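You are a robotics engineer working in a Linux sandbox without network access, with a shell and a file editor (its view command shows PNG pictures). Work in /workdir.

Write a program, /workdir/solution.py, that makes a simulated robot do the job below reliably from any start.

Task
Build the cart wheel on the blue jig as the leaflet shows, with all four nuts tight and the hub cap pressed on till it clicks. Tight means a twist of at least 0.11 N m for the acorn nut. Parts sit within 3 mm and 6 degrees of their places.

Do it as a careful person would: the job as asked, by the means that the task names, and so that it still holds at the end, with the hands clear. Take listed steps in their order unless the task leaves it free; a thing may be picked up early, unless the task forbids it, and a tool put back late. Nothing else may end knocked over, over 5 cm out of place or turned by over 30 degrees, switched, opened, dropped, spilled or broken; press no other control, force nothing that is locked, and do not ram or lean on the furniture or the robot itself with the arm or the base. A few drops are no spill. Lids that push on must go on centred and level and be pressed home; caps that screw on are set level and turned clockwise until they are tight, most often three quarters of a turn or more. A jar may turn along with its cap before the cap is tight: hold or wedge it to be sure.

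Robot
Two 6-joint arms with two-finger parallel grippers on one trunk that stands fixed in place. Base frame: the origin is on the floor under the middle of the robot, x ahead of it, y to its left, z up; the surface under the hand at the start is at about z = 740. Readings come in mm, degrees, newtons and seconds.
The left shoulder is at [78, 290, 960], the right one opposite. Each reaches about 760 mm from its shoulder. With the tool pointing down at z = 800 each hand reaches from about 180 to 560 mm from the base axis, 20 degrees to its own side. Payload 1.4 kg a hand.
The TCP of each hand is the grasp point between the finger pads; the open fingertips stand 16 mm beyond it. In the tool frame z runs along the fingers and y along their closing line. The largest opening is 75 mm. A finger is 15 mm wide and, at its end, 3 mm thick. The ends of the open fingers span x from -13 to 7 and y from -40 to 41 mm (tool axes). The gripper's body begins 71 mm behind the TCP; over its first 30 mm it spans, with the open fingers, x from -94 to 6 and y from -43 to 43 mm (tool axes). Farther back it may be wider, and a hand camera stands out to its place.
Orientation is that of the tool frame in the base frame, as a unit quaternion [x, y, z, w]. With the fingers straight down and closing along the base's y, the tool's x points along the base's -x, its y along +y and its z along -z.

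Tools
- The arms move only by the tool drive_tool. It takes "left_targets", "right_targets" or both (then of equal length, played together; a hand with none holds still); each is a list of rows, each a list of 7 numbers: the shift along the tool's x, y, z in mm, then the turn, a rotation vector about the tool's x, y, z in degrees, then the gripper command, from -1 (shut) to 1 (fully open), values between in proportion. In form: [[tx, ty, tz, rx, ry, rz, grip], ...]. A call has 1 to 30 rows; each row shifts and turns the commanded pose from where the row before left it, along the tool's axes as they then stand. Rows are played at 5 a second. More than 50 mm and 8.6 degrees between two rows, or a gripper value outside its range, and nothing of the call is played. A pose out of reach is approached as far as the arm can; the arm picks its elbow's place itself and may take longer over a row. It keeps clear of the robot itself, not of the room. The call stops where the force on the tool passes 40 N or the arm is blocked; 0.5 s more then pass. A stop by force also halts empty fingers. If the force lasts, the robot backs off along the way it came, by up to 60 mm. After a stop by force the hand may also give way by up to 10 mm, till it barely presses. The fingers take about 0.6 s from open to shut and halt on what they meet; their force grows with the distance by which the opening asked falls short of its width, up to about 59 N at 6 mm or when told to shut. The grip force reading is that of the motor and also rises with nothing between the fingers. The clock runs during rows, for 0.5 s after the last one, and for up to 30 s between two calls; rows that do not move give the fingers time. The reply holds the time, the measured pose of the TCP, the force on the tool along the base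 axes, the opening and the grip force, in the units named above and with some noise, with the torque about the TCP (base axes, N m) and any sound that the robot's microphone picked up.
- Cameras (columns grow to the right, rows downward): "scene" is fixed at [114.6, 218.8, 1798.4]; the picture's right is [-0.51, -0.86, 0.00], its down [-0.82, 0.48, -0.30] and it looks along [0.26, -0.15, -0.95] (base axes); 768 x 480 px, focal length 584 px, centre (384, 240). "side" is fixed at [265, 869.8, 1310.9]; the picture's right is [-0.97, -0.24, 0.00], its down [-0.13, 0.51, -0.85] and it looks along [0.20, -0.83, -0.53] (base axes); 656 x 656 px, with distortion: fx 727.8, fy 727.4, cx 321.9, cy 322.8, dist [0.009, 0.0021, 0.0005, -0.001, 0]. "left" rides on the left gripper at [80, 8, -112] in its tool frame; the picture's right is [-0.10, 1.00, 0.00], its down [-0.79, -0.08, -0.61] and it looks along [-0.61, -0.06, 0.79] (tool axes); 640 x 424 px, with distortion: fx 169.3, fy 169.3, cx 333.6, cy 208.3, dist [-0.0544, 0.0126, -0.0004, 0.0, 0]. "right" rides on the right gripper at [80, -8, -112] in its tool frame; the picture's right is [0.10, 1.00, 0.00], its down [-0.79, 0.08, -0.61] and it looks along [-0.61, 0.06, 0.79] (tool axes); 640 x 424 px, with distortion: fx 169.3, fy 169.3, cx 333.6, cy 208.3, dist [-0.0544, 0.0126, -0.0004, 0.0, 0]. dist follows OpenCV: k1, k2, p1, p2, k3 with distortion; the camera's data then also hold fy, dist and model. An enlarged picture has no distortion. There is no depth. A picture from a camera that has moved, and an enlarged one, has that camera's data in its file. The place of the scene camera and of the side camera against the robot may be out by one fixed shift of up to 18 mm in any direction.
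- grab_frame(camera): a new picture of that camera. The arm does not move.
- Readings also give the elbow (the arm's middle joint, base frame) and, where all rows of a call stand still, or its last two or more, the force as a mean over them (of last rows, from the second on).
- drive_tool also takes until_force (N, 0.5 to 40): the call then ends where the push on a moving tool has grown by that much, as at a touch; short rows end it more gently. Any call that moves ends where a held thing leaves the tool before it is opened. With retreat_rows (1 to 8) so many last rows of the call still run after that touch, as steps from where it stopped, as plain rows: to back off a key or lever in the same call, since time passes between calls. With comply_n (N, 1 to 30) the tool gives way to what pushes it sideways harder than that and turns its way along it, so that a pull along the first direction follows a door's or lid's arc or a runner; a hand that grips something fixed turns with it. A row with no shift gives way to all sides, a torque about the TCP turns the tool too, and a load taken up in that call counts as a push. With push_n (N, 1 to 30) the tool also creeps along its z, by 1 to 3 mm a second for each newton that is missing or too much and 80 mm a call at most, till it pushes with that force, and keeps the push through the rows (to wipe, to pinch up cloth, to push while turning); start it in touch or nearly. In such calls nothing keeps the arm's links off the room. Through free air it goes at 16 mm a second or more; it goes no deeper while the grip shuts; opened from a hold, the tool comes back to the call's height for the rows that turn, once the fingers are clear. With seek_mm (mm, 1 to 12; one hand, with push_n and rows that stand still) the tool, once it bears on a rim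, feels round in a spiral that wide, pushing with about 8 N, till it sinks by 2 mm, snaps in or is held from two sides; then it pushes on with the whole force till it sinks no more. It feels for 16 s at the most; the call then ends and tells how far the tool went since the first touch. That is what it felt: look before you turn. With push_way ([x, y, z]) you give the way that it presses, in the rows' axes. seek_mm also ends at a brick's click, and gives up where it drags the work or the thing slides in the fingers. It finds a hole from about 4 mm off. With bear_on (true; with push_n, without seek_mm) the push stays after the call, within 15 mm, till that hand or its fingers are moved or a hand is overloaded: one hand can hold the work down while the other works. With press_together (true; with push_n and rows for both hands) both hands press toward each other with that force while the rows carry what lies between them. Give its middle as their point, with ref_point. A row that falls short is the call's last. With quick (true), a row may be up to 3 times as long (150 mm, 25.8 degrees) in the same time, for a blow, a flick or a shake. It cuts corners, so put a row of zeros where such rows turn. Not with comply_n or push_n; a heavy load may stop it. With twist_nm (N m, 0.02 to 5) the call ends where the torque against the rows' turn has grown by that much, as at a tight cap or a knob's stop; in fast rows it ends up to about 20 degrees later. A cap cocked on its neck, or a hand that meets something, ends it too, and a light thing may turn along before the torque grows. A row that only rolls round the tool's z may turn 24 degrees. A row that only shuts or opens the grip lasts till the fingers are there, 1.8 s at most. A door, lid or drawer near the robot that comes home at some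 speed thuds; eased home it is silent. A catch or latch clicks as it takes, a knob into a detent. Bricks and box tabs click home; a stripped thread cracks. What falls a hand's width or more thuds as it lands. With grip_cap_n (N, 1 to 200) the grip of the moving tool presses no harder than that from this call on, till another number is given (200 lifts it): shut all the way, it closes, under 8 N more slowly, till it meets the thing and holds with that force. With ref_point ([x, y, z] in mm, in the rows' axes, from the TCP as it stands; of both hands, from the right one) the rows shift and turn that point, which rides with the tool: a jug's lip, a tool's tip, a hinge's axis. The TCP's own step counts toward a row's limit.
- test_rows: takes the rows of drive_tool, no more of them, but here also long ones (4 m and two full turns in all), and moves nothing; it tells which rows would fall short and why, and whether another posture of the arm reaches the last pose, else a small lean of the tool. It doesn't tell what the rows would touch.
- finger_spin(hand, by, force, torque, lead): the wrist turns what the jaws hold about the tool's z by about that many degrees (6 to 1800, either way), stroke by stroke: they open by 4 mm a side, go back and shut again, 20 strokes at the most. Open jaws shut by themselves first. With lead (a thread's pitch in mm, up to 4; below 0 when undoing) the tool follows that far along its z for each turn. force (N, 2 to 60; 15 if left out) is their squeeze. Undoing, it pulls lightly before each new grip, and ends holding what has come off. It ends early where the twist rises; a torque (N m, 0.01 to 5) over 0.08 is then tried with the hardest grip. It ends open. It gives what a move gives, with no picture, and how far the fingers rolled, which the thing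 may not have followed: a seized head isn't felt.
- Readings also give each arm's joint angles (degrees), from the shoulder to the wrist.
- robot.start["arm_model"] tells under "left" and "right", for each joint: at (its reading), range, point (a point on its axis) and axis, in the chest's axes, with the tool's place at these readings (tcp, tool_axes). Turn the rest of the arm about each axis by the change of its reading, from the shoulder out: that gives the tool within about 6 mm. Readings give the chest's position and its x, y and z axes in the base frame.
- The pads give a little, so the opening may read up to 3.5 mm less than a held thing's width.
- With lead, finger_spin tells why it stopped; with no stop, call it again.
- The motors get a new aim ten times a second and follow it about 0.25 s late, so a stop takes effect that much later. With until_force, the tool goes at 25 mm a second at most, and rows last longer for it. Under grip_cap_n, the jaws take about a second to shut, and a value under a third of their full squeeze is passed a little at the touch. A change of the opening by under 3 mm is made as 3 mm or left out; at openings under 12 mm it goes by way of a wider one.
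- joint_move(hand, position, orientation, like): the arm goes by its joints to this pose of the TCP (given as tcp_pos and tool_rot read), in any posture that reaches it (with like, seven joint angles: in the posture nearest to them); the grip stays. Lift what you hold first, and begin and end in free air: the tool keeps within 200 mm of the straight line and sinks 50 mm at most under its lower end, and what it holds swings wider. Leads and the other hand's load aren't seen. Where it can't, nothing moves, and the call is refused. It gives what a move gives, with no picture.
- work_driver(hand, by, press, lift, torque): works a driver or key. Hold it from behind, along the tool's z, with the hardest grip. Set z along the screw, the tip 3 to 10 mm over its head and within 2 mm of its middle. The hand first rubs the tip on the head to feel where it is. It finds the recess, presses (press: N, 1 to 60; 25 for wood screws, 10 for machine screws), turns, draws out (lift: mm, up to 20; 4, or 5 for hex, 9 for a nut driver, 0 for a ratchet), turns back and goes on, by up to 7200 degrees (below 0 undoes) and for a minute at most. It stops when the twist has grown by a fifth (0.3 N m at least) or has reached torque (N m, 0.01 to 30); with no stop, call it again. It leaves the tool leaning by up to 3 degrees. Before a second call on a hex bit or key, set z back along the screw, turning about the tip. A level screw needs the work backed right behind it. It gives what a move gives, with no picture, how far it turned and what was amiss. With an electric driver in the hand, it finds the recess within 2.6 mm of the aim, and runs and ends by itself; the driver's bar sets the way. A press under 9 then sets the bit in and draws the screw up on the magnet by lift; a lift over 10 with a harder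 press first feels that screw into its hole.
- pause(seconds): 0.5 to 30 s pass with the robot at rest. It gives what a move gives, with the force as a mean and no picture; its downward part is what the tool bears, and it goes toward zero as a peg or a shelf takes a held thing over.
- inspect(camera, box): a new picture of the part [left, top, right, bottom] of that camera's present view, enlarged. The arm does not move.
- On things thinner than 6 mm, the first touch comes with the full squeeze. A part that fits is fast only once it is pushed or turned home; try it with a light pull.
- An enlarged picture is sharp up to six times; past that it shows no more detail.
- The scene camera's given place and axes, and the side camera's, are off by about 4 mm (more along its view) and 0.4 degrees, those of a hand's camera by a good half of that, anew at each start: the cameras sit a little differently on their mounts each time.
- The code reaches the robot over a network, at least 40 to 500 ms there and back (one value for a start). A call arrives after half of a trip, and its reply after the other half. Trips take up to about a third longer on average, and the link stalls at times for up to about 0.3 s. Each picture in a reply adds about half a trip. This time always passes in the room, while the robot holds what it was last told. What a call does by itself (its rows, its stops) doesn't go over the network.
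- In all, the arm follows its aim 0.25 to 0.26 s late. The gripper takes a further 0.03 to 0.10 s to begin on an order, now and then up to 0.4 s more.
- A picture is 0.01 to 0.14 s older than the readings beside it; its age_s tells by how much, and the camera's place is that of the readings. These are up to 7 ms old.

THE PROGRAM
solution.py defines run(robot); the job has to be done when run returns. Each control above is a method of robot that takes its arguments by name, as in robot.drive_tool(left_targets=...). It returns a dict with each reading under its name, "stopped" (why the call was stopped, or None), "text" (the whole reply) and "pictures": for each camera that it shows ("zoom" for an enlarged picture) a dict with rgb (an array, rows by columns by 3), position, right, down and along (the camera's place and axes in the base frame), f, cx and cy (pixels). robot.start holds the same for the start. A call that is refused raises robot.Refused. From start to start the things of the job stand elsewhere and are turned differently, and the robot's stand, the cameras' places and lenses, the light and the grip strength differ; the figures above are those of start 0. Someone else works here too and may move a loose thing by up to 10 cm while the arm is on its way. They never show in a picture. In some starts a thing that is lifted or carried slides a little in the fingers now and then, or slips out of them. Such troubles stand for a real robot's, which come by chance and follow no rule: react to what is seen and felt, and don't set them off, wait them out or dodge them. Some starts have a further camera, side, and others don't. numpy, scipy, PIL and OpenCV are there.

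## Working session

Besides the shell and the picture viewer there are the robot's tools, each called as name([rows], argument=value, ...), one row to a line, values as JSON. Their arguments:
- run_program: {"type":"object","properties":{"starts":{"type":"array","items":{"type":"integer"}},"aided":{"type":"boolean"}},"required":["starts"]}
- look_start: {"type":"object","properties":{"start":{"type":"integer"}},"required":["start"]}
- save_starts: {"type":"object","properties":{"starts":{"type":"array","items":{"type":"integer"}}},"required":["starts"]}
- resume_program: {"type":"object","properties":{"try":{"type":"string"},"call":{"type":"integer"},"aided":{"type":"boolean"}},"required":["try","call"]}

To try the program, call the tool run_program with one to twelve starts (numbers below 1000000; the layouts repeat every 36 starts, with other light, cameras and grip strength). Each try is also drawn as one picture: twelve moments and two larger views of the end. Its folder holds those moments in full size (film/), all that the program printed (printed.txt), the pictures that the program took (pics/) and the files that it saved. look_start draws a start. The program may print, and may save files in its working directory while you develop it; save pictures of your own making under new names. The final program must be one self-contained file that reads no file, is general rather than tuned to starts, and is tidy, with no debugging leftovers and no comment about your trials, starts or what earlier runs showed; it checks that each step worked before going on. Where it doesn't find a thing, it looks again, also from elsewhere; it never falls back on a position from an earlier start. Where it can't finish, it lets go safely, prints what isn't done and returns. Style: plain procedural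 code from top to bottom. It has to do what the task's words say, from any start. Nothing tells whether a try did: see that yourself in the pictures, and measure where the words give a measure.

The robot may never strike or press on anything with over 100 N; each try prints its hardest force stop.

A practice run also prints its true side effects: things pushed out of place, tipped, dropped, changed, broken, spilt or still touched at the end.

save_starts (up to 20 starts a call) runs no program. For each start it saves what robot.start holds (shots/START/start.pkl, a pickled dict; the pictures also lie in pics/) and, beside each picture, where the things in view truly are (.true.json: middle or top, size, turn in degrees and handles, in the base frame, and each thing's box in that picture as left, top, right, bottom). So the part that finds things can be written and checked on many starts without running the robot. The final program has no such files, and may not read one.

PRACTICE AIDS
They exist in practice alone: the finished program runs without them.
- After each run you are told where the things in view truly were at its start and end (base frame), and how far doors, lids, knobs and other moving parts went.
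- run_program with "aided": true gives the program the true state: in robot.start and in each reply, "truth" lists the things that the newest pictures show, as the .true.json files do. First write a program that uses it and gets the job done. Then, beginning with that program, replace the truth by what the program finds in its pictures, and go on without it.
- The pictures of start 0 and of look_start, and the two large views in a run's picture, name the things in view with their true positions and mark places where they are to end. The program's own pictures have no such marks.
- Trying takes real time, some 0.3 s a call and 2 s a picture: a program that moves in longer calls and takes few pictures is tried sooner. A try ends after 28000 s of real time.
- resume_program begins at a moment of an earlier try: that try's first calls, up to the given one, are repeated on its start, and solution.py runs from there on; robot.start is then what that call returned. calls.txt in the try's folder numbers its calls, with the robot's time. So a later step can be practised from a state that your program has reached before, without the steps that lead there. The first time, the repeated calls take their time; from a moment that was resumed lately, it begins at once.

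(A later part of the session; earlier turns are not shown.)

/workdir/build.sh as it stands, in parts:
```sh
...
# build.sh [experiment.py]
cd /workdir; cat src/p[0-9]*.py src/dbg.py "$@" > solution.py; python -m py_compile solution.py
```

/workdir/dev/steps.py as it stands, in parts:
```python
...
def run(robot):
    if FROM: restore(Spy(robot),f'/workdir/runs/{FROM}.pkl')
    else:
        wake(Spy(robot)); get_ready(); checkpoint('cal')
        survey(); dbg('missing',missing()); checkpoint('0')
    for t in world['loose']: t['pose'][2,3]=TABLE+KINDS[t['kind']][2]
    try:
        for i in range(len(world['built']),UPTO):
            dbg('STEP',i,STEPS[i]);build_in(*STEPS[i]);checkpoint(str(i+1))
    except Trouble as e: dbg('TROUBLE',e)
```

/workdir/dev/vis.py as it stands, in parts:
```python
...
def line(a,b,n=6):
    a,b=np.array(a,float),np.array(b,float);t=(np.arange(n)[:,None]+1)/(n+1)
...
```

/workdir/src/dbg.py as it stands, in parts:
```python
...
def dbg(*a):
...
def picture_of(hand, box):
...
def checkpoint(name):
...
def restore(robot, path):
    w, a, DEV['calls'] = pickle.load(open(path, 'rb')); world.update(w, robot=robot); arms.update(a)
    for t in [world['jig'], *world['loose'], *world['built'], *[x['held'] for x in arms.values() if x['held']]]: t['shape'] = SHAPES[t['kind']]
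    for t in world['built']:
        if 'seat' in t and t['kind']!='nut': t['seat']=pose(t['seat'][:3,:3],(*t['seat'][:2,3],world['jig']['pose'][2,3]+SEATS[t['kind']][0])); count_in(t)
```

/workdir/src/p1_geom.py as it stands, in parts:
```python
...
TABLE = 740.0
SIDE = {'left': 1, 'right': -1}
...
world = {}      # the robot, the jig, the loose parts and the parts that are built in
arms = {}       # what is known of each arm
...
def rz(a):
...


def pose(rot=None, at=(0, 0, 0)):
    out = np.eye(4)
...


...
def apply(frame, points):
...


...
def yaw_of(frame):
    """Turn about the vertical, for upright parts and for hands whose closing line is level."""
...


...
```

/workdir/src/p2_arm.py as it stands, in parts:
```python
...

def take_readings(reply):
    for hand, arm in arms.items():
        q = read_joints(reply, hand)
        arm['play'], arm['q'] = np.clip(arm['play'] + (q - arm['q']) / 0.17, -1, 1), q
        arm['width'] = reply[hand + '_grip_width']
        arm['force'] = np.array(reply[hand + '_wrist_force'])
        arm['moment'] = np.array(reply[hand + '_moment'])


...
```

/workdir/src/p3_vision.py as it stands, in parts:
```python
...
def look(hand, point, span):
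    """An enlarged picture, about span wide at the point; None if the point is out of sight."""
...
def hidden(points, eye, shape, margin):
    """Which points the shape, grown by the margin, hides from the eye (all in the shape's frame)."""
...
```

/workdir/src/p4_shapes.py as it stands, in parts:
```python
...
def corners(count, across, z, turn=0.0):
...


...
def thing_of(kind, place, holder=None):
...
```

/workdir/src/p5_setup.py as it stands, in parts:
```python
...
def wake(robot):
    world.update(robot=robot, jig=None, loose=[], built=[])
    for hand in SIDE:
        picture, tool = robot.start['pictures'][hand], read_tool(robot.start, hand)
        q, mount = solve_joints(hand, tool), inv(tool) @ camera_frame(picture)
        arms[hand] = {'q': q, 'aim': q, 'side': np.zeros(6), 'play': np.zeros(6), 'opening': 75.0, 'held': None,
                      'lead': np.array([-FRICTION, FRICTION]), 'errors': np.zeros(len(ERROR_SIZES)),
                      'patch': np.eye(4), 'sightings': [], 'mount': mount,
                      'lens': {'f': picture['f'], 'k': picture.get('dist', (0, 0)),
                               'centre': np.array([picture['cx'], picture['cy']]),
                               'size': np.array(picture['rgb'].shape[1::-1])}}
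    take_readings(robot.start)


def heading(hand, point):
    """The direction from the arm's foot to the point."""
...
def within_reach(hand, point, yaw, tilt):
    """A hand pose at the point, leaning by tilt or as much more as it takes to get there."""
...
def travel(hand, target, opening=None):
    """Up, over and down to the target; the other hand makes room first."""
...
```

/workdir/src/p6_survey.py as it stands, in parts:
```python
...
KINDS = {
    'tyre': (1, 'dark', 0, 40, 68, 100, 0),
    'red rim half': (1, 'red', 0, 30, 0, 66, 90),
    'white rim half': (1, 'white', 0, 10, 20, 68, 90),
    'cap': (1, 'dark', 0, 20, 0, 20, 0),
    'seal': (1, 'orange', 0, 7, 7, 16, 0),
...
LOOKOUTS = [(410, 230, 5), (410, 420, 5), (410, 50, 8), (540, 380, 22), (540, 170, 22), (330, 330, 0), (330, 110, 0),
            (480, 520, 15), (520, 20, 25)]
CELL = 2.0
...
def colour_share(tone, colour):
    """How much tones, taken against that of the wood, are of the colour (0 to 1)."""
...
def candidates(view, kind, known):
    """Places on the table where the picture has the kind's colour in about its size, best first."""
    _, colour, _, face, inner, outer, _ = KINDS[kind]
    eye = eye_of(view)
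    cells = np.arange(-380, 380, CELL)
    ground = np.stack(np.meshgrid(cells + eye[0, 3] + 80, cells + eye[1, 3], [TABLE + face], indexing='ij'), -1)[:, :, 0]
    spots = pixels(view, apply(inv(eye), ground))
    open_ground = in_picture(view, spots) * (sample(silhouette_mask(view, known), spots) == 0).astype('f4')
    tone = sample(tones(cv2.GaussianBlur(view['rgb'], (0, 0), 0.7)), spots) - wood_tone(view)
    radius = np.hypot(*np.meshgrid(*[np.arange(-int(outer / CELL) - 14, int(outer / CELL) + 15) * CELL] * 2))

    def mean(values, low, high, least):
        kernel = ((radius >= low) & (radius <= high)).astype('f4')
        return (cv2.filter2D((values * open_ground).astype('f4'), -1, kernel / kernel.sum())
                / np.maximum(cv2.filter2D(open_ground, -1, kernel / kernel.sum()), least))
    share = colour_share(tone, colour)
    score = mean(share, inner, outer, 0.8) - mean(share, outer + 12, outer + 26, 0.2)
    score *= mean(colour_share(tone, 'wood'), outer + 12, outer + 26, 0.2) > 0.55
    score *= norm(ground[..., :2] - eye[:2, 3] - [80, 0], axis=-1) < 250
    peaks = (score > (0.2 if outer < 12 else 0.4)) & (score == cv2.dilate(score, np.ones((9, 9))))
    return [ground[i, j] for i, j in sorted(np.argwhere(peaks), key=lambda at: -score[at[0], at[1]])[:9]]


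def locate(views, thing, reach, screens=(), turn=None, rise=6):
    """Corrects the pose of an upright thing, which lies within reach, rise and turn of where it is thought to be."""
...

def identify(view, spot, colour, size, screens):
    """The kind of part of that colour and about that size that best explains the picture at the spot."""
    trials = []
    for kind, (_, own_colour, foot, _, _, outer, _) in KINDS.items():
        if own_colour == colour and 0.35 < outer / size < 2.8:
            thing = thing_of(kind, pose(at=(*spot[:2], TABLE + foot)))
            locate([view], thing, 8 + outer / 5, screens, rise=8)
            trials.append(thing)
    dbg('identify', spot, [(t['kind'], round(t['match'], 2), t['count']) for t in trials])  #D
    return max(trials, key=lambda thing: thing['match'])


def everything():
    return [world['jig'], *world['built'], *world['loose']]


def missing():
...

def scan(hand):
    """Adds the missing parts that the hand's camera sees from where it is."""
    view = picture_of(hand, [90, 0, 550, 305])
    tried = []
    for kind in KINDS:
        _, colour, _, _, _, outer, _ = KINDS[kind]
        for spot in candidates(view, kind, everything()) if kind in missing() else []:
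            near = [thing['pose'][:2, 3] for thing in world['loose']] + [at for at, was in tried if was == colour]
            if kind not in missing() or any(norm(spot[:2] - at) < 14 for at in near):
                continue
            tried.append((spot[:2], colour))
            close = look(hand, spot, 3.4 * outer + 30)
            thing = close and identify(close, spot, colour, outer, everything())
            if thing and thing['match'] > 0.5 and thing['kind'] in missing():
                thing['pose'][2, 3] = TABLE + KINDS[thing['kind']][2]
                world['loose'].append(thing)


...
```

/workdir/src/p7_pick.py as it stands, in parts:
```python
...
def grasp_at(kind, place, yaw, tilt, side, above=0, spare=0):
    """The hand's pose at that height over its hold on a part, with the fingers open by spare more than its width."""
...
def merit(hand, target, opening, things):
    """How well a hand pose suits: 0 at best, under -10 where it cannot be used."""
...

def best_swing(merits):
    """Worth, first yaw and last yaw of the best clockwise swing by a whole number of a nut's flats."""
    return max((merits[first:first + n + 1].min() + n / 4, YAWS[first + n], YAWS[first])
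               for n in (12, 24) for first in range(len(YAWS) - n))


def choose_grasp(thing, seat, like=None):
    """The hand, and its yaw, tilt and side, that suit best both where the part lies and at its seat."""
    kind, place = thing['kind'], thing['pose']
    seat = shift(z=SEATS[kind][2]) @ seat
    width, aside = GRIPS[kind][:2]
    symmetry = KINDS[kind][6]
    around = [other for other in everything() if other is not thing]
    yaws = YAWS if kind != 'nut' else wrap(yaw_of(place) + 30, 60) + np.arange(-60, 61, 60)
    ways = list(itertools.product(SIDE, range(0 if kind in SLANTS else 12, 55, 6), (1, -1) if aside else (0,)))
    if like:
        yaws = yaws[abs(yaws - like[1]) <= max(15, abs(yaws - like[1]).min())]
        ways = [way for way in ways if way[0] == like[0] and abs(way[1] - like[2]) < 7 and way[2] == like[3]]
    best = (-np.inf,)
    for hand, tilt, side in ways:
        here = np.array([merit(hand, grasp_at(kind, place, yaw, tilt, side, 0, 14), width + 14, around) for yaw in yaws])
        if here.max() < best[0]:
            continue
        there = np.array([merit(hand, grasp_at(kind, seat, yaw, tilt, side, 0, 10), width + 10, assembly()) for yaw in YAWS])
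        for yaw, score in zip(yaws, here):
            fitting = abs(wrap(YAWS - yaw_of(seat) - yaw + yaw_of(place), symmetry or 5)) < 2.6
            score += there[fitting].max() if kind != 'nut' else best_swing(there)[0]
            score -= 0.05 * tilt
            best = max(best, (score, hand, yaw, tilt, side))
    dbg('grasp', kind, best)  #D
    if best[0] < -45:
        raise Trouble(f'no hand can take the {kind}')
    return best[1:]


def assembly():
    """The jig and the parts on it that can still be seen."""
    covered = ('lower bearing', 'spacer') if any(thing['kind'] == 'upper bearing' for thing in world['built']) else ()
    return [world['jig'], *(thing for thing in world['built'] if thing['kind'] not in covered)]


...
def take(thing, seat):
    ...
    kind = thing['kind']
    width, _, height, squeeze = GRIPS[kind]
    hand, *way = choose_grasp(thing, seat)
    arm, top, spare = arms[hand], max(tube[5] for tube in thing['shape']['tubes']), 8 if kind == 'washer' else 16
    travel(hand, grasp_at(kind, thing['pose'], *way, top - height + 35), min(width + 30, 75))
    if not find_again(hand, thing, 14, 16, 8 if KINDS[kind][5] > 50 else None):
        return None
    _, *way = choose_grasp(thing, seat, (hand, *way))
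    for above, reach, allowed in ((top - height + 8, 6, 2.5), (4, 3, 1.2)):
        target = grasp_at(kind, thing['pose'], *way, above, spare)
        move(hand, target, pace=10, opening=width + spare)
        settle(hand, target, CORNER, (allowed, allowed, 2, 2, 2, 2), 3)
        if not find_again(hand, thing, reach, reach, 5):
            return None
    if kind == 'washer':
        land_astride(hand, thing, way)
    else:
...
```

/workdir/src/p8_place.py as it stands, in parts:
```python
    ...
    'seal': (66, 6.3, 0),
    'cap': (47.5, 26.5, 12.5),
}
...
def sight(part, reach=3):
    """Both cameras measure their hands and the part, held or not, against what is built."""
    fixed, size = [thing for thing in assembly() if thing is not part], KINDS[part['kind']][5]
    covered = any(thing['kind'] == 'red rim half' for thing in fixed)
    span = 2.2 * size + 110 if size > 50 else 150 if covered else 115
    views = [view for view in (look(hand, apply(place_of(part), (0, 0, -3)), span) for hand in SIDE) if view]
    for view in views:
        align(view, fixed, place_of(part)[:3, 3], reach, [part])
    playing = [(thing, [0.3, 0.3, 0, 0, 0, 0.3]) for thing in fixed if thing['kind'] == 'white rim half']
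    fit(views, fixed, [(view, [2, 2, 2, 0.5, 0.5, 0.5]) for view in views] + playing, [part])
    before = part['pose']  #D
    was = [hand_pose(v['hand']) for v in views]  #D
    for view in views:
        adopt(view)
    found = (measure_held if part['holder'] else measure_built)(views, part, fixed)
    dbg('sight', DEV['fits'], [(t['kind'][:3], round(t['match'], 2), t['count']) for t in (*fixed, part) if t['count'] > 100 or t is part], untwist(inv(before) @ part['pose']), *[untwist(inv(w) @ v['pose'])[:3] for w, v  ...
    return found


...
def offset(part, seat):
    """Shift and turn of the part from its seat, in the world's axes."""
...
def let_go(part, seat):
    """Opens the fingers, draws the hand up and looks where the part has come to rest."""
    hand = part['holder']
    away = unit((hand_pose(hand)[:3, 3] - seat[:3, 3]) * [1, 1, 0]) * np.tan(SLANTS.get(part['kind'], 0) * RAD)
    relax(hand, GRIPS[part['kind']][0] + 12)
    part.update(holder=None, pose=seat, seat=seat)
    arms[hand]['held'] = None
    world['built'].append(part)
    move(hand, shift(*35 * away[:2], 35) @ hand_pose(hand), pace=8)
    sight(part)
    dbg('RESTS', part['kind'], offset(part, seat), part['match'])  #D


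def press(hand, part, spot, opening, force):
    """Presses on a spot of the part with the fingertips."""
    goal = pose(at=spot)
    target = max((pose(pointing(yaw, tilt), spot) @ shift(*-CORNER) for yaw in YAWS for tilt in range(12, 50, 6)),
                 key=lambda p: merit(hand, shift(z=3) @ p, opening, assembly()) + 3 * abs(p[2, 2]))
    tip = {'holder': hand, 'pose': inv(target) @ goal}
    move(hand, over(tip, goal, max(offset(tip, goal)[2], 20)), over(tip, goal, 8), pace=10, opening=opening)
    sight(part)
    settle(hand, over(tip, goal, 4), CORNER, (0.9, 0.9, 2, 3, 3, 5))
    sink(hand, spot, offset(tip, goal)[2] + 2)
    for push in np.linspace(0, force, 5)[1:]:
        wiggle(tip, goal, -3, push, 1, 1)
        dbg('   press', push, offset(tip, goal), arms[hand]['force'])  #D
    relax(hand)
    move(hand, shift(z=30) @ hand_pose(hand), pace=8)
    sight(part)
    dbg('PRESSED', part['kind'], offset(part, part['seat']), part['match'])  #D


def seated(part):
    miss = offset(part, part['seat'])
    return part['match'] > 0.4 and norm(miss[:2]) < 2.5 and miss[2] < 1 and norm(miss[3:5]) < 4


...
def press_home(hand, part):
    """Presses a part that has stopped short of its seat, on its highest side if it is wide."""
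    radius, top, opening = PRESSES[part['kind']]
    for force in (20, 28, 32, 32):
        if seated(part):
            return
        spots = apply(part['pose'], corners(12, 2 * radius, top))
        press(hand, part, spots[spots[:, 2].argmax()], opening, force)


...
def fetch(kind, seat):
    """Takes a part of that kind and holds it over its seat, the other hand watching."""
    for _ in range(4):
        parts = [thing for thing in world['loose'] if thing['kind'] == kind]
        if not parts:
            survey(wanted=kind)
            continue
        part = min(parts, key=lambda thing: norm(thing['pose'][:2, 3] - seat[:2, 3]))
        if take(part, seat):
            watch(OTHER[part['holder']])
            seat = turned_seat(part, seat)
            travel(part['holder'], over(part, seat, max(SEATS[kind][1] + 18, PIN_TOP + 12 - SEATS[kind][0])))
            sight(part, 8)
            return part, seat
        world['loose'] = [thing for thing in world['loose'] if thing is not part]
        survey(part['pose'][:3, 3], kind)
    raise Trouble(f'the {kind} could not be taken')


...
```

```bash
cd /workdir && python - <<'E'
p='src/p6_survey.py'; s=open(p).read()
a=s.index("    radius = np.hypot(*np.meshgrid("); b=s.index("    score *= norm(ground")
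s=s[:a]+"""    x, y = np.meshgrid(*[np.arange(-int(outer / CELL) - 14, int(outer / CELL) + 15) * CELL] * 2)
    body, around = ((np.hypot(x, y) >= low) & (np.hypot(x, y) <= high) for low, high in ((inner, outer), (outer + 12, outer + 26)))

    def mean(values, area, least):
        kernel = (area / area.sum()).astype('f4')
        return (cv2.filter2D((values * open_ground).astype('f4'), -1, kernel)
                / np.maximum(cv2.filter2D(open_ground, -1, kernel), least))
    share, bare = colour_share(tone, colour), colour_share(tone, 'wood')
    score = (mean(share, body, 0.8) - mean(share, around, 0.2)) * (mean(bare, around, 0.2) > 0.55)
    for half in (x > 0, x < 0, y > 0, y < 0):
        score *= mean(1 - bare, around & half, 0.4) < 0.6
"""+s[b:]
a=s.index("def identify("); b=s.index("def everything")
s=s[:a]+'''def identify(hand, spot, like):
    """The part that best explains a picture of the spot, of those that look somewhat like that kind; and by how much."""
    colour, size = KINDS[like][1], KINDS[like][5]
    view, trials = look(hand, spot, 3.4 * size + 30), [{'match': 0}, {'match': 0}]
    for kind, (_, own_colour, foot, _, _, outer, _) in KINDS.items():
        if view and 0.35 < outer / size < 2.8 and (own_colour == colour or {own_colour, colour} == {'orange', 'yellow'}):
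            trials.append(thing_of(kind, pose(at=(*spot[:2], TABLE + foot))))
            locate([view], trials[-1], 8 + outer / 5, everything(), rise=8)
    dbg('identify', spot, [(t['kind'], round(t['match'], 2), t['count']) for t in trials[2:]])  #D
    second, best = sorted(trials, key=lambda thing: thing['match'])[-2:]
    return best, best['match'] - second['match']


'''+s[b:]
a=s.index("def scan("); 
s=s[:a]+'''def is_new(spot):
    return all(norm(spot[:2] - thing['pose'][:2, 3]) > 14 for thing in world['loose'])


def note(thing):
    if thing['kind'] in missing() and is_new(thing['pose'][:3, 3]):
        thing['pose'] = pose(rz(yaw_of(thing['pose'])), (*thing['pose'][:2, 3], TABLE + KINDS[thing['kind']][2]))
        world['loose'].append(thing)


def scan(hand, checked):
    """Adds the missing parts that the hand's camera sees from where it is. Doubtful ones get a closer look."""
    view, tried, doubts = picture_of(hand, [90, 0, 550, 305]), [], []
    for kind, (_, colour, _, _, _, outer, _) in KINDS.items():
        for spot in candidates(view, kind, everything()) if kind in missing() else []:
            if kind in missing() and is_new(spot) and all(norm(spot[:2] - at) > 14 or was != colour for at, was in tried):
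                tried.append((spot[:2], colour))
                thing, margin = identify(hand, spot, kind)
                if thing['match'] > (0.62 if outer < 50 else 0.5) and margin > 0.1:
                    note(thing)
                elif thing['match'] > 0.38:
                    doubts.append((thing['match'], spot, kind))
    for _, spot, kind in sorted(doubts, key=lambda doubt: -doubt[0]):
        above = np.array([spot[0] - 10, spot[1], TABLE + 95])
        target = within_reach(hand, above, heading(hand, above), 18)
        if kind in missing() and is_new(spot) and merit(hand, target, 75, everything()) > -30:
            if sum(norm(spot[:2] - at) < 14 for at in checked) < 2:
                checked.append(spot[:2])
                travel(hand, target, 75)
                thing, _ = identify(hand, spot, kind)
                if thing['match'] > 0.55:
                    note(thing)


def survey(near=None, wanted=None):
    """Looks over the table from one lookout after the other, until nothing wanted is missing."""
    spots = [(hand, np.array([x, y * SIDE[hand], TABLE + 225]), tilt) for x, y, tilt in LOOKOUTS for hand in SIDE]
    if near is not None:
        spots.sort(key=lambda spot: norm(spot[1][:2] - near[:2]))
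    checked = []
    for hand, spot, tilt in spots:
        if not any(kind == wanted or wanted is None for kind in missing()):
            return
        travel(hand, within_reach(hand, spot, 0, tilt), 75)
        scan(hand, checked)
'''
open(p,'w').write(s)

p='src/p2_arm.py'; s=open(p).read()
s=s.replace("""        take_readings(reply)
        if reply['stopped']:""","""        take_readings(reply)
        world['heard'] += [line for line in reply['text'].splitlines() if line.startswith('heard')]
        if reply['stopped']:""")
open(p,'w').write(s)
p='src/p5_setup.py'; s=open(p).read()
s=s.replace("jig=None, loose=[], built=[])","jig=None, loose=[], built=[], heard=[])")
open(p,'w').write(s)
p='src/dbg.py'; s=open(p).read()
s=s.replace("world.update(w, robot=robot)","world.update(w, robot=robot, heard=[])")
open(p,'w').write(s)

p='src/p8_place.py'; s=open(p).read()
s=s.replace("'cap': (47.5, 26.5, 12.5)","'cap': (48.1, 25.9, 11.9)")
s=s.replace("""        dbg('   press', push, offset(tip, goal), arms[hand]['force'])  #D
""","""        dbg('   press', push, offset(tip, goal), arms[hand]['force'])  #D
        if part['kind'] == 'cap' and clicked():
            break
""")
s=s.replace('''def seated(part):
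    miss = offset(part, part['seat'])
    return part['match'] > 0.4 and norm(miss[:2]) < 2.5 and miss[2] < 1 and norm(miss[3:5]) < 4
''','''def clicked():
    return any('snap' in sound or 'click' in sound for sound in world['heard'])


def seated(part):
    miss = offset(part, part['seat'])
    return part['match'] > 0.4 and norm(miss[:2]) < 2.5 and miss[2] < 1 and norm(miss[3:5]) < 4
''')
s=s.replace("""    for force in (20, 28, 32, 32):
        if seated(part):
            return
""","""    for force in (20, 28, 32, 32):
        if seated(part) and (part['kind'] != 'cap' or clicked()):
            return
""")
s=s.replace("""        part = min(parts, key=lambda thing: norm(thing['pose'][:2, 3] - seat[:2, 3]))
""","""        part = min(parts, key=lambda thing: thing['pose'][0, 3])
""")
s=s.replace("""    hand = part['holder']
    if kind == 'nut':
        seat = start_nut""","""    hand, world['heard'] = part['holder'], []
    if kind == 'nut':
        seat = start_nut""")
open(p,'w').write(s)

p='src/p7_pick.py'; s=open(p).read()
s=s.replace('''def best_swing(merits):''','''def covered(hand, target, thing, things):
    """The share of a thing that the others hide from the hand's camera."""
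    points = apply(thing['pose'], np.vstack([corners(4, KINDS[thing['kind']][5], z) for z in (2, 12)]))
    eye, unseen = (target @ arms[hand]['mount'])[:3, 3], np.zeros(len(points), bool)
    for other in things:
        if norm(other['pose'][:3, 3] - points[0]) < 160:
            back = inv(other['pose'])
            unseen |= hidden(apply(back, points), apply(back, eye), other['shape'], 1)
    return unseen.mean()


def best_swing(merits):''')
s=s.replace("""        here = np.array([merit(hand, grasp_at(kind, place, yaw, tilt, side, 0, 14), width + 14, around) for yaw in yaws])
        if here.max() < best[0]:
            continue
""","""        grasps = [grasp_at(kind, place, yaw, tilt, side, 0, 14) for yaw in yaws]
        here = np.array([merit(hand, grasp, width + 14, around) for grasp in grasps])
        if here.max() + 6 * (kind == 'nut') < best[0]:
            continue
        here -= [8 * covered(hand, grasp, thing, around) if worth > -45 else 0 for grasp, worth in zip(grasps, here)]
""")
s=s.replace("""    covered = ('lower bearing', 'spacer') if any(thing['kind'] == 'upper bearing' for thing in world['built']) else ()
    return [world['jig'], *(thing for thing in world['built'] if thing['kind'] not in covered)]""","""    inside = ('lower bearing', 'spacer') if any(thing['kind'] == 'upper bearing' for thing in world['built']) else ()
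    return [world['jig'], *(thing for thing in world['built'] if thing['kind'] not in inside)]""")
s=s.replace("((top - height + 8, 6, 2.5), (4, 3, 1.2))","((top - height + 8, 5, 2.5), (4, 2.5, 1.2))")
open(p,'w').write(s)
p='src/p8_place.py'; s=open(p).read()
s=s.replace("""    covered = any(thing['kind'] == 'red rim half' for thing in fixed)
    span = 2.2 * size + 110 if size > 50 else 150 if covered else 115
""","""    span = 2.2 * size + 110 if size > 50 else 150 if any(thing['kind'] == 'red rim half' for thing in fixed) else 115
""")
open(p,'w').write(s)
E
./st 16 028_start8/state_14; cat src/p6_survey.py | sed -n 60,85p
```

```text
call 709
    for body in bodies:
        seen = apply(inv(eye_of(view)), body)
        if seen[:, 2].min() > 10:
            cv2.fillConvexPoly(mask, cv2.convexHull(pixels(view, seen).astype('i4')), 1)
    return cv2.dilate(mask, np.ones((3, 3)))


def candidates(view, kind, known):
    """Places on the table where the picture has the kind's colour in about its size, best first."""
    _, colour, _, face, inner, outer, _ = KINDS[kind]
    eye = eye_of(view)
    cells = np.arange(-380, 380, CELL)
    ground = np.stack(np.meshgrid(cells + eye[0, 3] + 80, cells + eye[1, 3], [TABLE + face], indexing='ij'), -1)[:, :, 0]
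    spots = pixels(view, apply(inv(eye), ground))
    open_ground = in_picture(view, spots) * (sample(silhouette_mask(view, known), spots) == 0).astype('f4')
    tone = sample(tones(cv2.GaussianBlur(view['rgb'], (0, 0), 0.7)), spots) - wood_tone(view)
    x, y = np.meshgrid(*[np.arange(-int(outer / CELL) - 14, int(outer / CELL) + 15) * CELL] * 2)
    body, around = ((np.hypot(x, y) >= low) & (np.hypot(x, y) <= high) for low, high in ((inner, outer), (outer + 12, outer + 26)))

    def mean(values, area, least):
        kernel = (area / area.sum()).astype('f4')
        return (cv2.filter2D((values * open_ground).astype('f4'), -1, kernel)
                / np.maximum(cv2.filter2D(open_ground, -1, kernel), least))
    share, bare = colour_share(tone, colour), colour_share(tone, 'wood')
    score = (mean(share, body, 0.8) - mean(share, around, 0.2)) * (mean(bare, around, 0.2) > 0.55)
    for half in (x > 0, x < 0, y > 0, y < 0):
```

resume_program(try="028_start8", call=709)

```text
start 8: the program ran to its end; ended at 1701 s after 335 calls; force stops 0; side effects: none; picture: runs/038_start8/film.png
truly, at the start (base frame, mm): 
truly, at the end (base frame, mm): red rim half middle [510.0, 25.0, 778.0], turned -90.0 degrees; white rim half middle [511.0, 25.0, 793.0], turned -90.0 degrees; ribbed cart tire middle [510.0, 25.0, 776.0], turned -89.0 degrees; flanged bearing middle [510.0, 25.0, 801.0], turned -39.0 degrees; orange dust seal middle [355.0, -344.0, 744.0], turned -58.0 degrees; rim bolt middle [539.0, 53.0, 788.0], turned -33.0 degrees; yellow zinc washer middle [482.0, 53.0, 789.0], turned -132.0 degrees; rim bolt middle [481.0, 53.0, 788.0], turned -89.0 degrees; yellow zinc washer middle [482.0, -3.0, 789.0], turned 173.0 degrees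; yellow zinc washer middle [538.0, 54.0, 789.0], turned -115.0 degrees; rim bolt middle [482.0, -3.0, 788.0], turned -90.0 degrees; yellow zinc washer middle [538.0, -4.0, 789.0], turned -62.0 degrees; acorn nut middle [539.0, 53.0, 802.0], turned 107.0 degrees; acorn nut middle [567.0, -431.0, 751.0], turned 38.0 degrees; acorn nut middle [445.0, -372.0, 751.0], turned 30.0 degrees; acorn nut middle [538.0, -3.0, 802.0], turned 142.0 degrees
```

```bash
cd /workdir; W=190 ./lg 038_start8 | grep -v "sight\|line " | cut -c1-170 | head -150
```

```text
[709|0s] STEP 14 ('nut', (28.28, -28.28))
[709|0s] grasp nut ((0.046591158132068156), 'right', (-16.23337386140038), 42, 0)
[711|940s] find_again nut 0.87 102 [-1.5 0.16 -1.32 -0.76 0.13 1.67]
[711|940s] grasp nut ((0.16986096301335207), 'right', (-14.561717770458486), 42, 0)
[715|945s] find_again nut 0.77 126 [2.47 -0.49 0.06 -0.78 0.34 0.93]
[719|949s] find_again nut 0.61 132 [-0.59 1.63 -1.54 -0.63 0.39 6.5]
[720|950s] at grasp [-1.12 0.84 0.17 -0.45 -0.61 0.12]
[721|952s] closed 13.10 [-1.53 0.85 -0.1 -0.5 -0.49 0.22] [-1.2 0.3 2.5]
[723|954s] in hand 13.10 0.49 82 [-1.09 0.83 2.05 -0.23 -0.37 -4.49] [0.5 -0.9 -4.5]
[747|981s] enter [-0.32 -0.43 6.99 -0.98 -1.97 2.98] [-6.6 -2.2 -0.2]
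[753|993s] pulled 90 -30 [-0.61 0.44 7.01 -0.07 1.25 -121.87]
[757|998s] RESTS nut [-0.56 1.16 7.18 0.25 -0.34 1.78] 0.79
[757|998s] plan ((1.4918016376105503), 'right', 42, (90), (-30))
[764|1010s] nut 6.86 [-0.18 -0.06 6.55 0.36 0.23 1.89] 0.79
[767|1020s] stroke 93.07 -29.44 13.00 0.09 0.19 [2.1 2.6 2.72]
[772|1036s] stroke 90.56 -29.63 13.00 0.08 0.17 [0.85 2.82 -2.01]
[778|1053s] stroke 90.37 -29.59 13.00 0.07 0.17 [2.11 2.29 -0.55]
[782|1061s] nut 5.40 [-0.29 0.1 5.21 0.4 0.52 -60.38] 0.81
[786|1072s] stroke 90.41 -29.92 13.30 0.06 0.16 [1.91 1.41 3.7]
[792|1089s] stroke 90.08 -29.34 13.00 0.06 0.15 [1.55 1.91 -4.25]
[798|1106s] stroke 90.66 -29.42 13.00 0.03 0.13 [1.95 1.47 -0.22]
[802|1114s] nut 4.12 [-0.17 -0.19 4.08 0.19 0.23 -57.4] 0.80
[805|1123s] stroke 90.58 -29.65 13.00 0.08 0.17 [1.76 2.24 -0.86]
[811|1140s] stroke 90.35 -29.68 13.00 0.06 0.16 [1.47 2.48 -4.21]
[816|1156s] stroke 90.32 -29.60 13.10 0.07 0.17 [1.21 2.35 -0.04]
[820|1164s] nut 2.86 [-0.17 -0.24 2.86 0.33 0.32 -59.44] 0.84
[823|1173s] stroke 90.40 -29.52 13.00 0.10 0.20 [1.43 0.8 -2.72]
[827|1188s] stroke 90.48 -29.31 13.00 0.09 0.18 [1.21 1.12 -3.21]
[833|1206s] stroke 90.69 -29.33 13.00 0.08 0.18 [1.28 1.54 -1.31]
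[837|1213s] nut 1.66 [-0.33 -0.54 1.7 -0.15 -0.14 -59.56] 0.76
[839|1222s] stroke 90.67 -29.60 13.00 0.05 0.12 [0.45 1.75 -2.6]
[843|1237s] stroke 90.40 -29.58 13.00 0.08 0.17 [0.73 1.58 -2.93]
[847|1248s] stroke 90.42 70.95 13.00 0.11 0.16 [-0.23 0.07 -3.34]
[848|1250s] stroke 70.35 50.81 13.00 0.07 0.10 [0.05 0.2 -2.88]
[849|1252s] stroke 50.28 30.66 13.00 0.08 0.09 [-0.21 0.77 -3.06]
[850|1254s] stroke 30.21 10.62 13.00 0.08 0.12 [0.64 0.96 -2.93]
[851|1256s] stroke 10.14 -9.21 13.00 0.09 0.14 [1.07 0.81 -3.51]
[852|1258s] stroke -9.93 -29.10 13.00 0.01 0.12 [1.5 1.13 -3.87]
[856|1266s] nut 0.41 [-0.41 -0.28 0.41 -0.05 -0.26 -59.03] 0.77
[858|1271s] stroke 90.90 71.29 13.00 0.06 0.13 [0.73 1.81 -1.12]
[859|1273s] stroke 70.75 51.21 13.00 0.13 0.17 [0.94 1.47 -1.07]
[860|1275s] stroke 50.60 31.04 13.00 0.08 0.09 [1.28 1.41 -0.89]
[861|1277s] stroke 30.45 10.92 13.00 0.10 0.13 [1.75 1.39 -1.04]
[862|1279s] stroke 10.30 -9.11 13.00 0.09 0.16 [2.4 1.09 -1.52]
[863|1281s] stroke -9.85 -29.20 13.00 0.10 0.21 [2.76 0.84 -1.88]
[867|1293s] stroke 90.80 71.32 13.00 0.10 0.15 [0.54 0.32 -3.02]
[868|1295s] stroke 70.67 51.19 13.00 0.09 0.12 [0.16 0.21 -2.66]
[869|1297s] stroke 50.54 31.19 13.00 0.13 0.12 [0.03 0.31 -2.71]
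[870|1299s] stroke 30.40 11.91 13.00 0.23 0.26 [0.75 0.67 -2.7]
[871|1301s] stroke 10.27 -7.73 13.00 0.41 0.47 [0.96 1.17 -3.3]
[875|1306s] nut -0.20 [-0.78 -0.37 -0.06 0.1 -0.39 -39.02] 0.77
[877|1310s] stroke 52.27 47.92 13.00 0.41 0.43 [0.31 -1.17 -1.24]
[879|1314s] CHECKPOINT 15 real 875 cpu 10
[879|1314s] STEP 15 ('nut', (28.28, 28.28))
[879|1314s] grasp nut ((-0.19696913045883613), 'right', (-24.50440850212611), 36, 0)
[881|1320s] find_again nut 0.76 110 [1.34 2.46 -3.48 -0.6 0.34 1.15]
[881|1320s] grasp nut ((-0.17892223094770054), 'right', (-23.35106764628577), 36, 0)
[884|1323s] find_again nut 0.67 127 [0.34 -0.11 0.53 -0.48 -0. 2.03]
[888|1327s] find_again nut 0.60 132 [0.06 0.82 -0.88 -0.81 0.49 -2.92]
[893|1333s] at grasp [-0.7 -0.41 0.21 1.07 0.57 0.08]
[894|1335s] closed 13.00 [-1.08 -1.3 0.14 0.8 0.71 -0.11] [1.6 1.7 0.1]
[896|1336s] in hand 13.00 0.67 73 [-0.53 0.26 0.68 -0.52 -0.78 0.97] [0.2 0.5 -3.7]
[914|1356s] enter [0.91 -0.4 9.02 0.67 -1.78 6.61] [-4.6 -2.3 0.7]
[917|1361s] enter [0.09 -0.76 7.07 0.72 -1.47 6.73] [-8.6 -3.9 3.3]
[922|1370s] pulled 65 5 [-1.59 -0.3 7.19 -0.01 0.58 -63.39]
[926|1374s] RESTS nut [-1.27 0.19 6.51 -0.04 0.18 0.14] 0.78
[926|1374s] plan ((2.098290022502025), 'left', 42, (35), (-85))
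[934|1392s] nut 5.68 [-1.21 -0.27 4.85 0.72 -0.21 -0.58] 0.58
[936|1399s] stroke 6.72 -84.74 13.00 0.07 0.15 [-0.21 -0.23 1.24]
[940|1414s] stroke 35.26 -84.87 13.00 0.08 0.15 [-0.39 1.34 -0.28]
[944|1429s] stroke 35.13 -84.97 13.00 0.10 0.18 [-0.4 1.53 -0.4]
[948|1437s] nut 5.05 [-0.83 -0.49 5.56 0.33 0.33 -147.75] 0.70
[950|1445s] stroke 35.03 -84.76 13.00 0.09 0.15 [0.36 2.61 0.54]
[954|1460s] stroke 35.24 -85.04 13.00 0.10 0.17 [0.06 2.67 0.51]
[958|1476s] stroke 34.96 -84.76 13.00 0.11 0.19 [0.04 1.84 -0.28]
[962|1483s] nut 3.91 [-0.81 -0.41 4.02 -0.05 -0.84 -147.69] 0.66
[964|1492s] stroke 35.24 -84.62 13.00 0.09 0.17 [1.17 0.83 1.01]
[968|1507s] stroke 35.38 -84.84 13.00 0.08 0.15 [0.64 2.22 0.28]
[972|1522s] stroke 35.16 -84.78 13.00 0.09 0.16 [1.04 1.6 -0.07]
[976|1530s] nut 2.86 [-0.99 -0.57 3.07 0.15 -0.54 -147.65] 0.77
[978|1538s] stroke 35.22 -84.83 13.00 0.07 0.13 [0.42 2.09 -0.49]
[982|1553s] stroke 35.17 -84.72 13.00 0.11 0.18 [0.5 1.64 0.63]
[986|1568s] stroke 35.28 -84.58 13.00 0.10 0.17 [0.58 0.79 0.32]
[990|1576s] nut 1.65 [-0.98 -0.48 1.69 -0.27 -0.47 -146.32] 0.68
[992|1584s] stroke 35.42 -84.57 13.00 0.11 0.18 [0.86 1.18 1.39]
[996|1599s] stroke 35.43 -84.71 13.00 0.12 0.20 [0.95 0.85 2.29]
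[1000|1611s] stroke 35.29 15.69 13.00 0.07 0.13 [0.86 0.34 -0.58]
[1001|1613s] stroke 15.25 -4.30 13.00 0.09 0.12 [0.03 0.33 -0.5]
[1002|1615s] stroke -4.80 -24.26 13.00 0.12 0.14 [0.23 0.94 0.01]
[1003|1617s] stroke -24.85 -44.44 13.00 0.07 0.09 [0.55 0.91 0.73]
[1004|1619s] stroke -44.90 -64.19 13.00 0.08 0.12 [0.62 1.09 0.66]
[1005|1621s] stroke -64.95 -84.50 13.00 0.09 0.16 [0.76 1.28 0.74]
[1009|1629s] nut 0.16 [0.84 0.62 -0.09 -0.87 -0.52 -149.23] 0.41
[1011|1633s] stroke 35.50 15.91 13.00 0.11 0.19 [1.46 0.88 -0.63]
[1012|1636s] stroke 15.42 -3.89 13.00 0.11 0.16 [0.86 0.57 -0.65]
[1013|1638s] stroke -4.67 -24.02 13.00 0.07 0.09 [0.28 0.34 -0.63]
[1014|1640s] stroke -24.75 -44.23 13.00 0.09 0.12 [0.58 0.05 0.54]
[1015|1642s] stroke -44.83 -64.03 13.00 0.08 0.14 [0.46 -0.15 0.57]
[1016|1644s] stroke -64.92 -83.99 13.00 0.06 0.14 [0.06 -0.42 0.44]
[1020|1655s] stroke 36.01 16.35 13.00 0.10 0.15 [2.73 1.23 -0.53]
[1021|1657s] stroke 15.84 -3.63 13.00 0.09 0.13 [2.37 0.33 -0.38]
[1022|1659s] stroke -4.32 -23.69 13.00 0.09 0.11 [2.12 0.06 0.03]
[1023|1661s] stroke -24.49 -43.76 13.00 0.07 0.10 [1.68 -1.14 0.81]
[1024|1664s] stroke -44.66 -63.78 13.00 0.08 0.15 [1.13 -1.48 1.05]
[1025|1666s] stroke -64.83 -83.66 13.00 0.14 0.23 [0.39 -1.77 0.92]
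[1031|1679s] stroke 36.34 16.83 13.00 0.10 0.17 [1.73 0.65 -0.02]
[1032|1681s] stroke 16.12 -3.25 13.00 0.17 0.22 [1.77 0.79 0.18]
[1033|1684s] stroke -4.11 -22.92 13.00 0.26 0.28 [1.38 0.16 0.44]
[1034|1686s] stroke -24.33 -42.18 13.00 0.49 0.53 [1.18 -0.43 1.12]
[1038|1690s] nut -0.59 [-0.19 -0.03 -0.23 0.58 -0.88 -106.78] 0.62
[1042|1696s] stroke 17.82 12.72 13.00 0.48 0.55 [3.17 0.77 1.38]
[1044|1700s] CHECKPOINT 16 real 1772 cpu 21
```

```bash
cd /workdir && python - <<'E'
p='dev/steps.py'; s=open(p).read()
s=s.replace("    except Trouble as e: dbg('TROUBLE',e)","""    except Trouble as e:
        dbg('TROUBLE',e); checkpoint('trouble')
        for h in SIDE: world['robot'].grab_frame(camera=h)""")
s=s.replace("survey(); dbg('missing',missing()); checkpoint('0')","survey(); dbg('missing',missing(),[(t['kind'][:3],*t['pose'][:2,3].round()) for t in world['loose']]); checkpoint('0')")
open(p,'w').write(s)
E
./st 14
```

```text
(no output)
```

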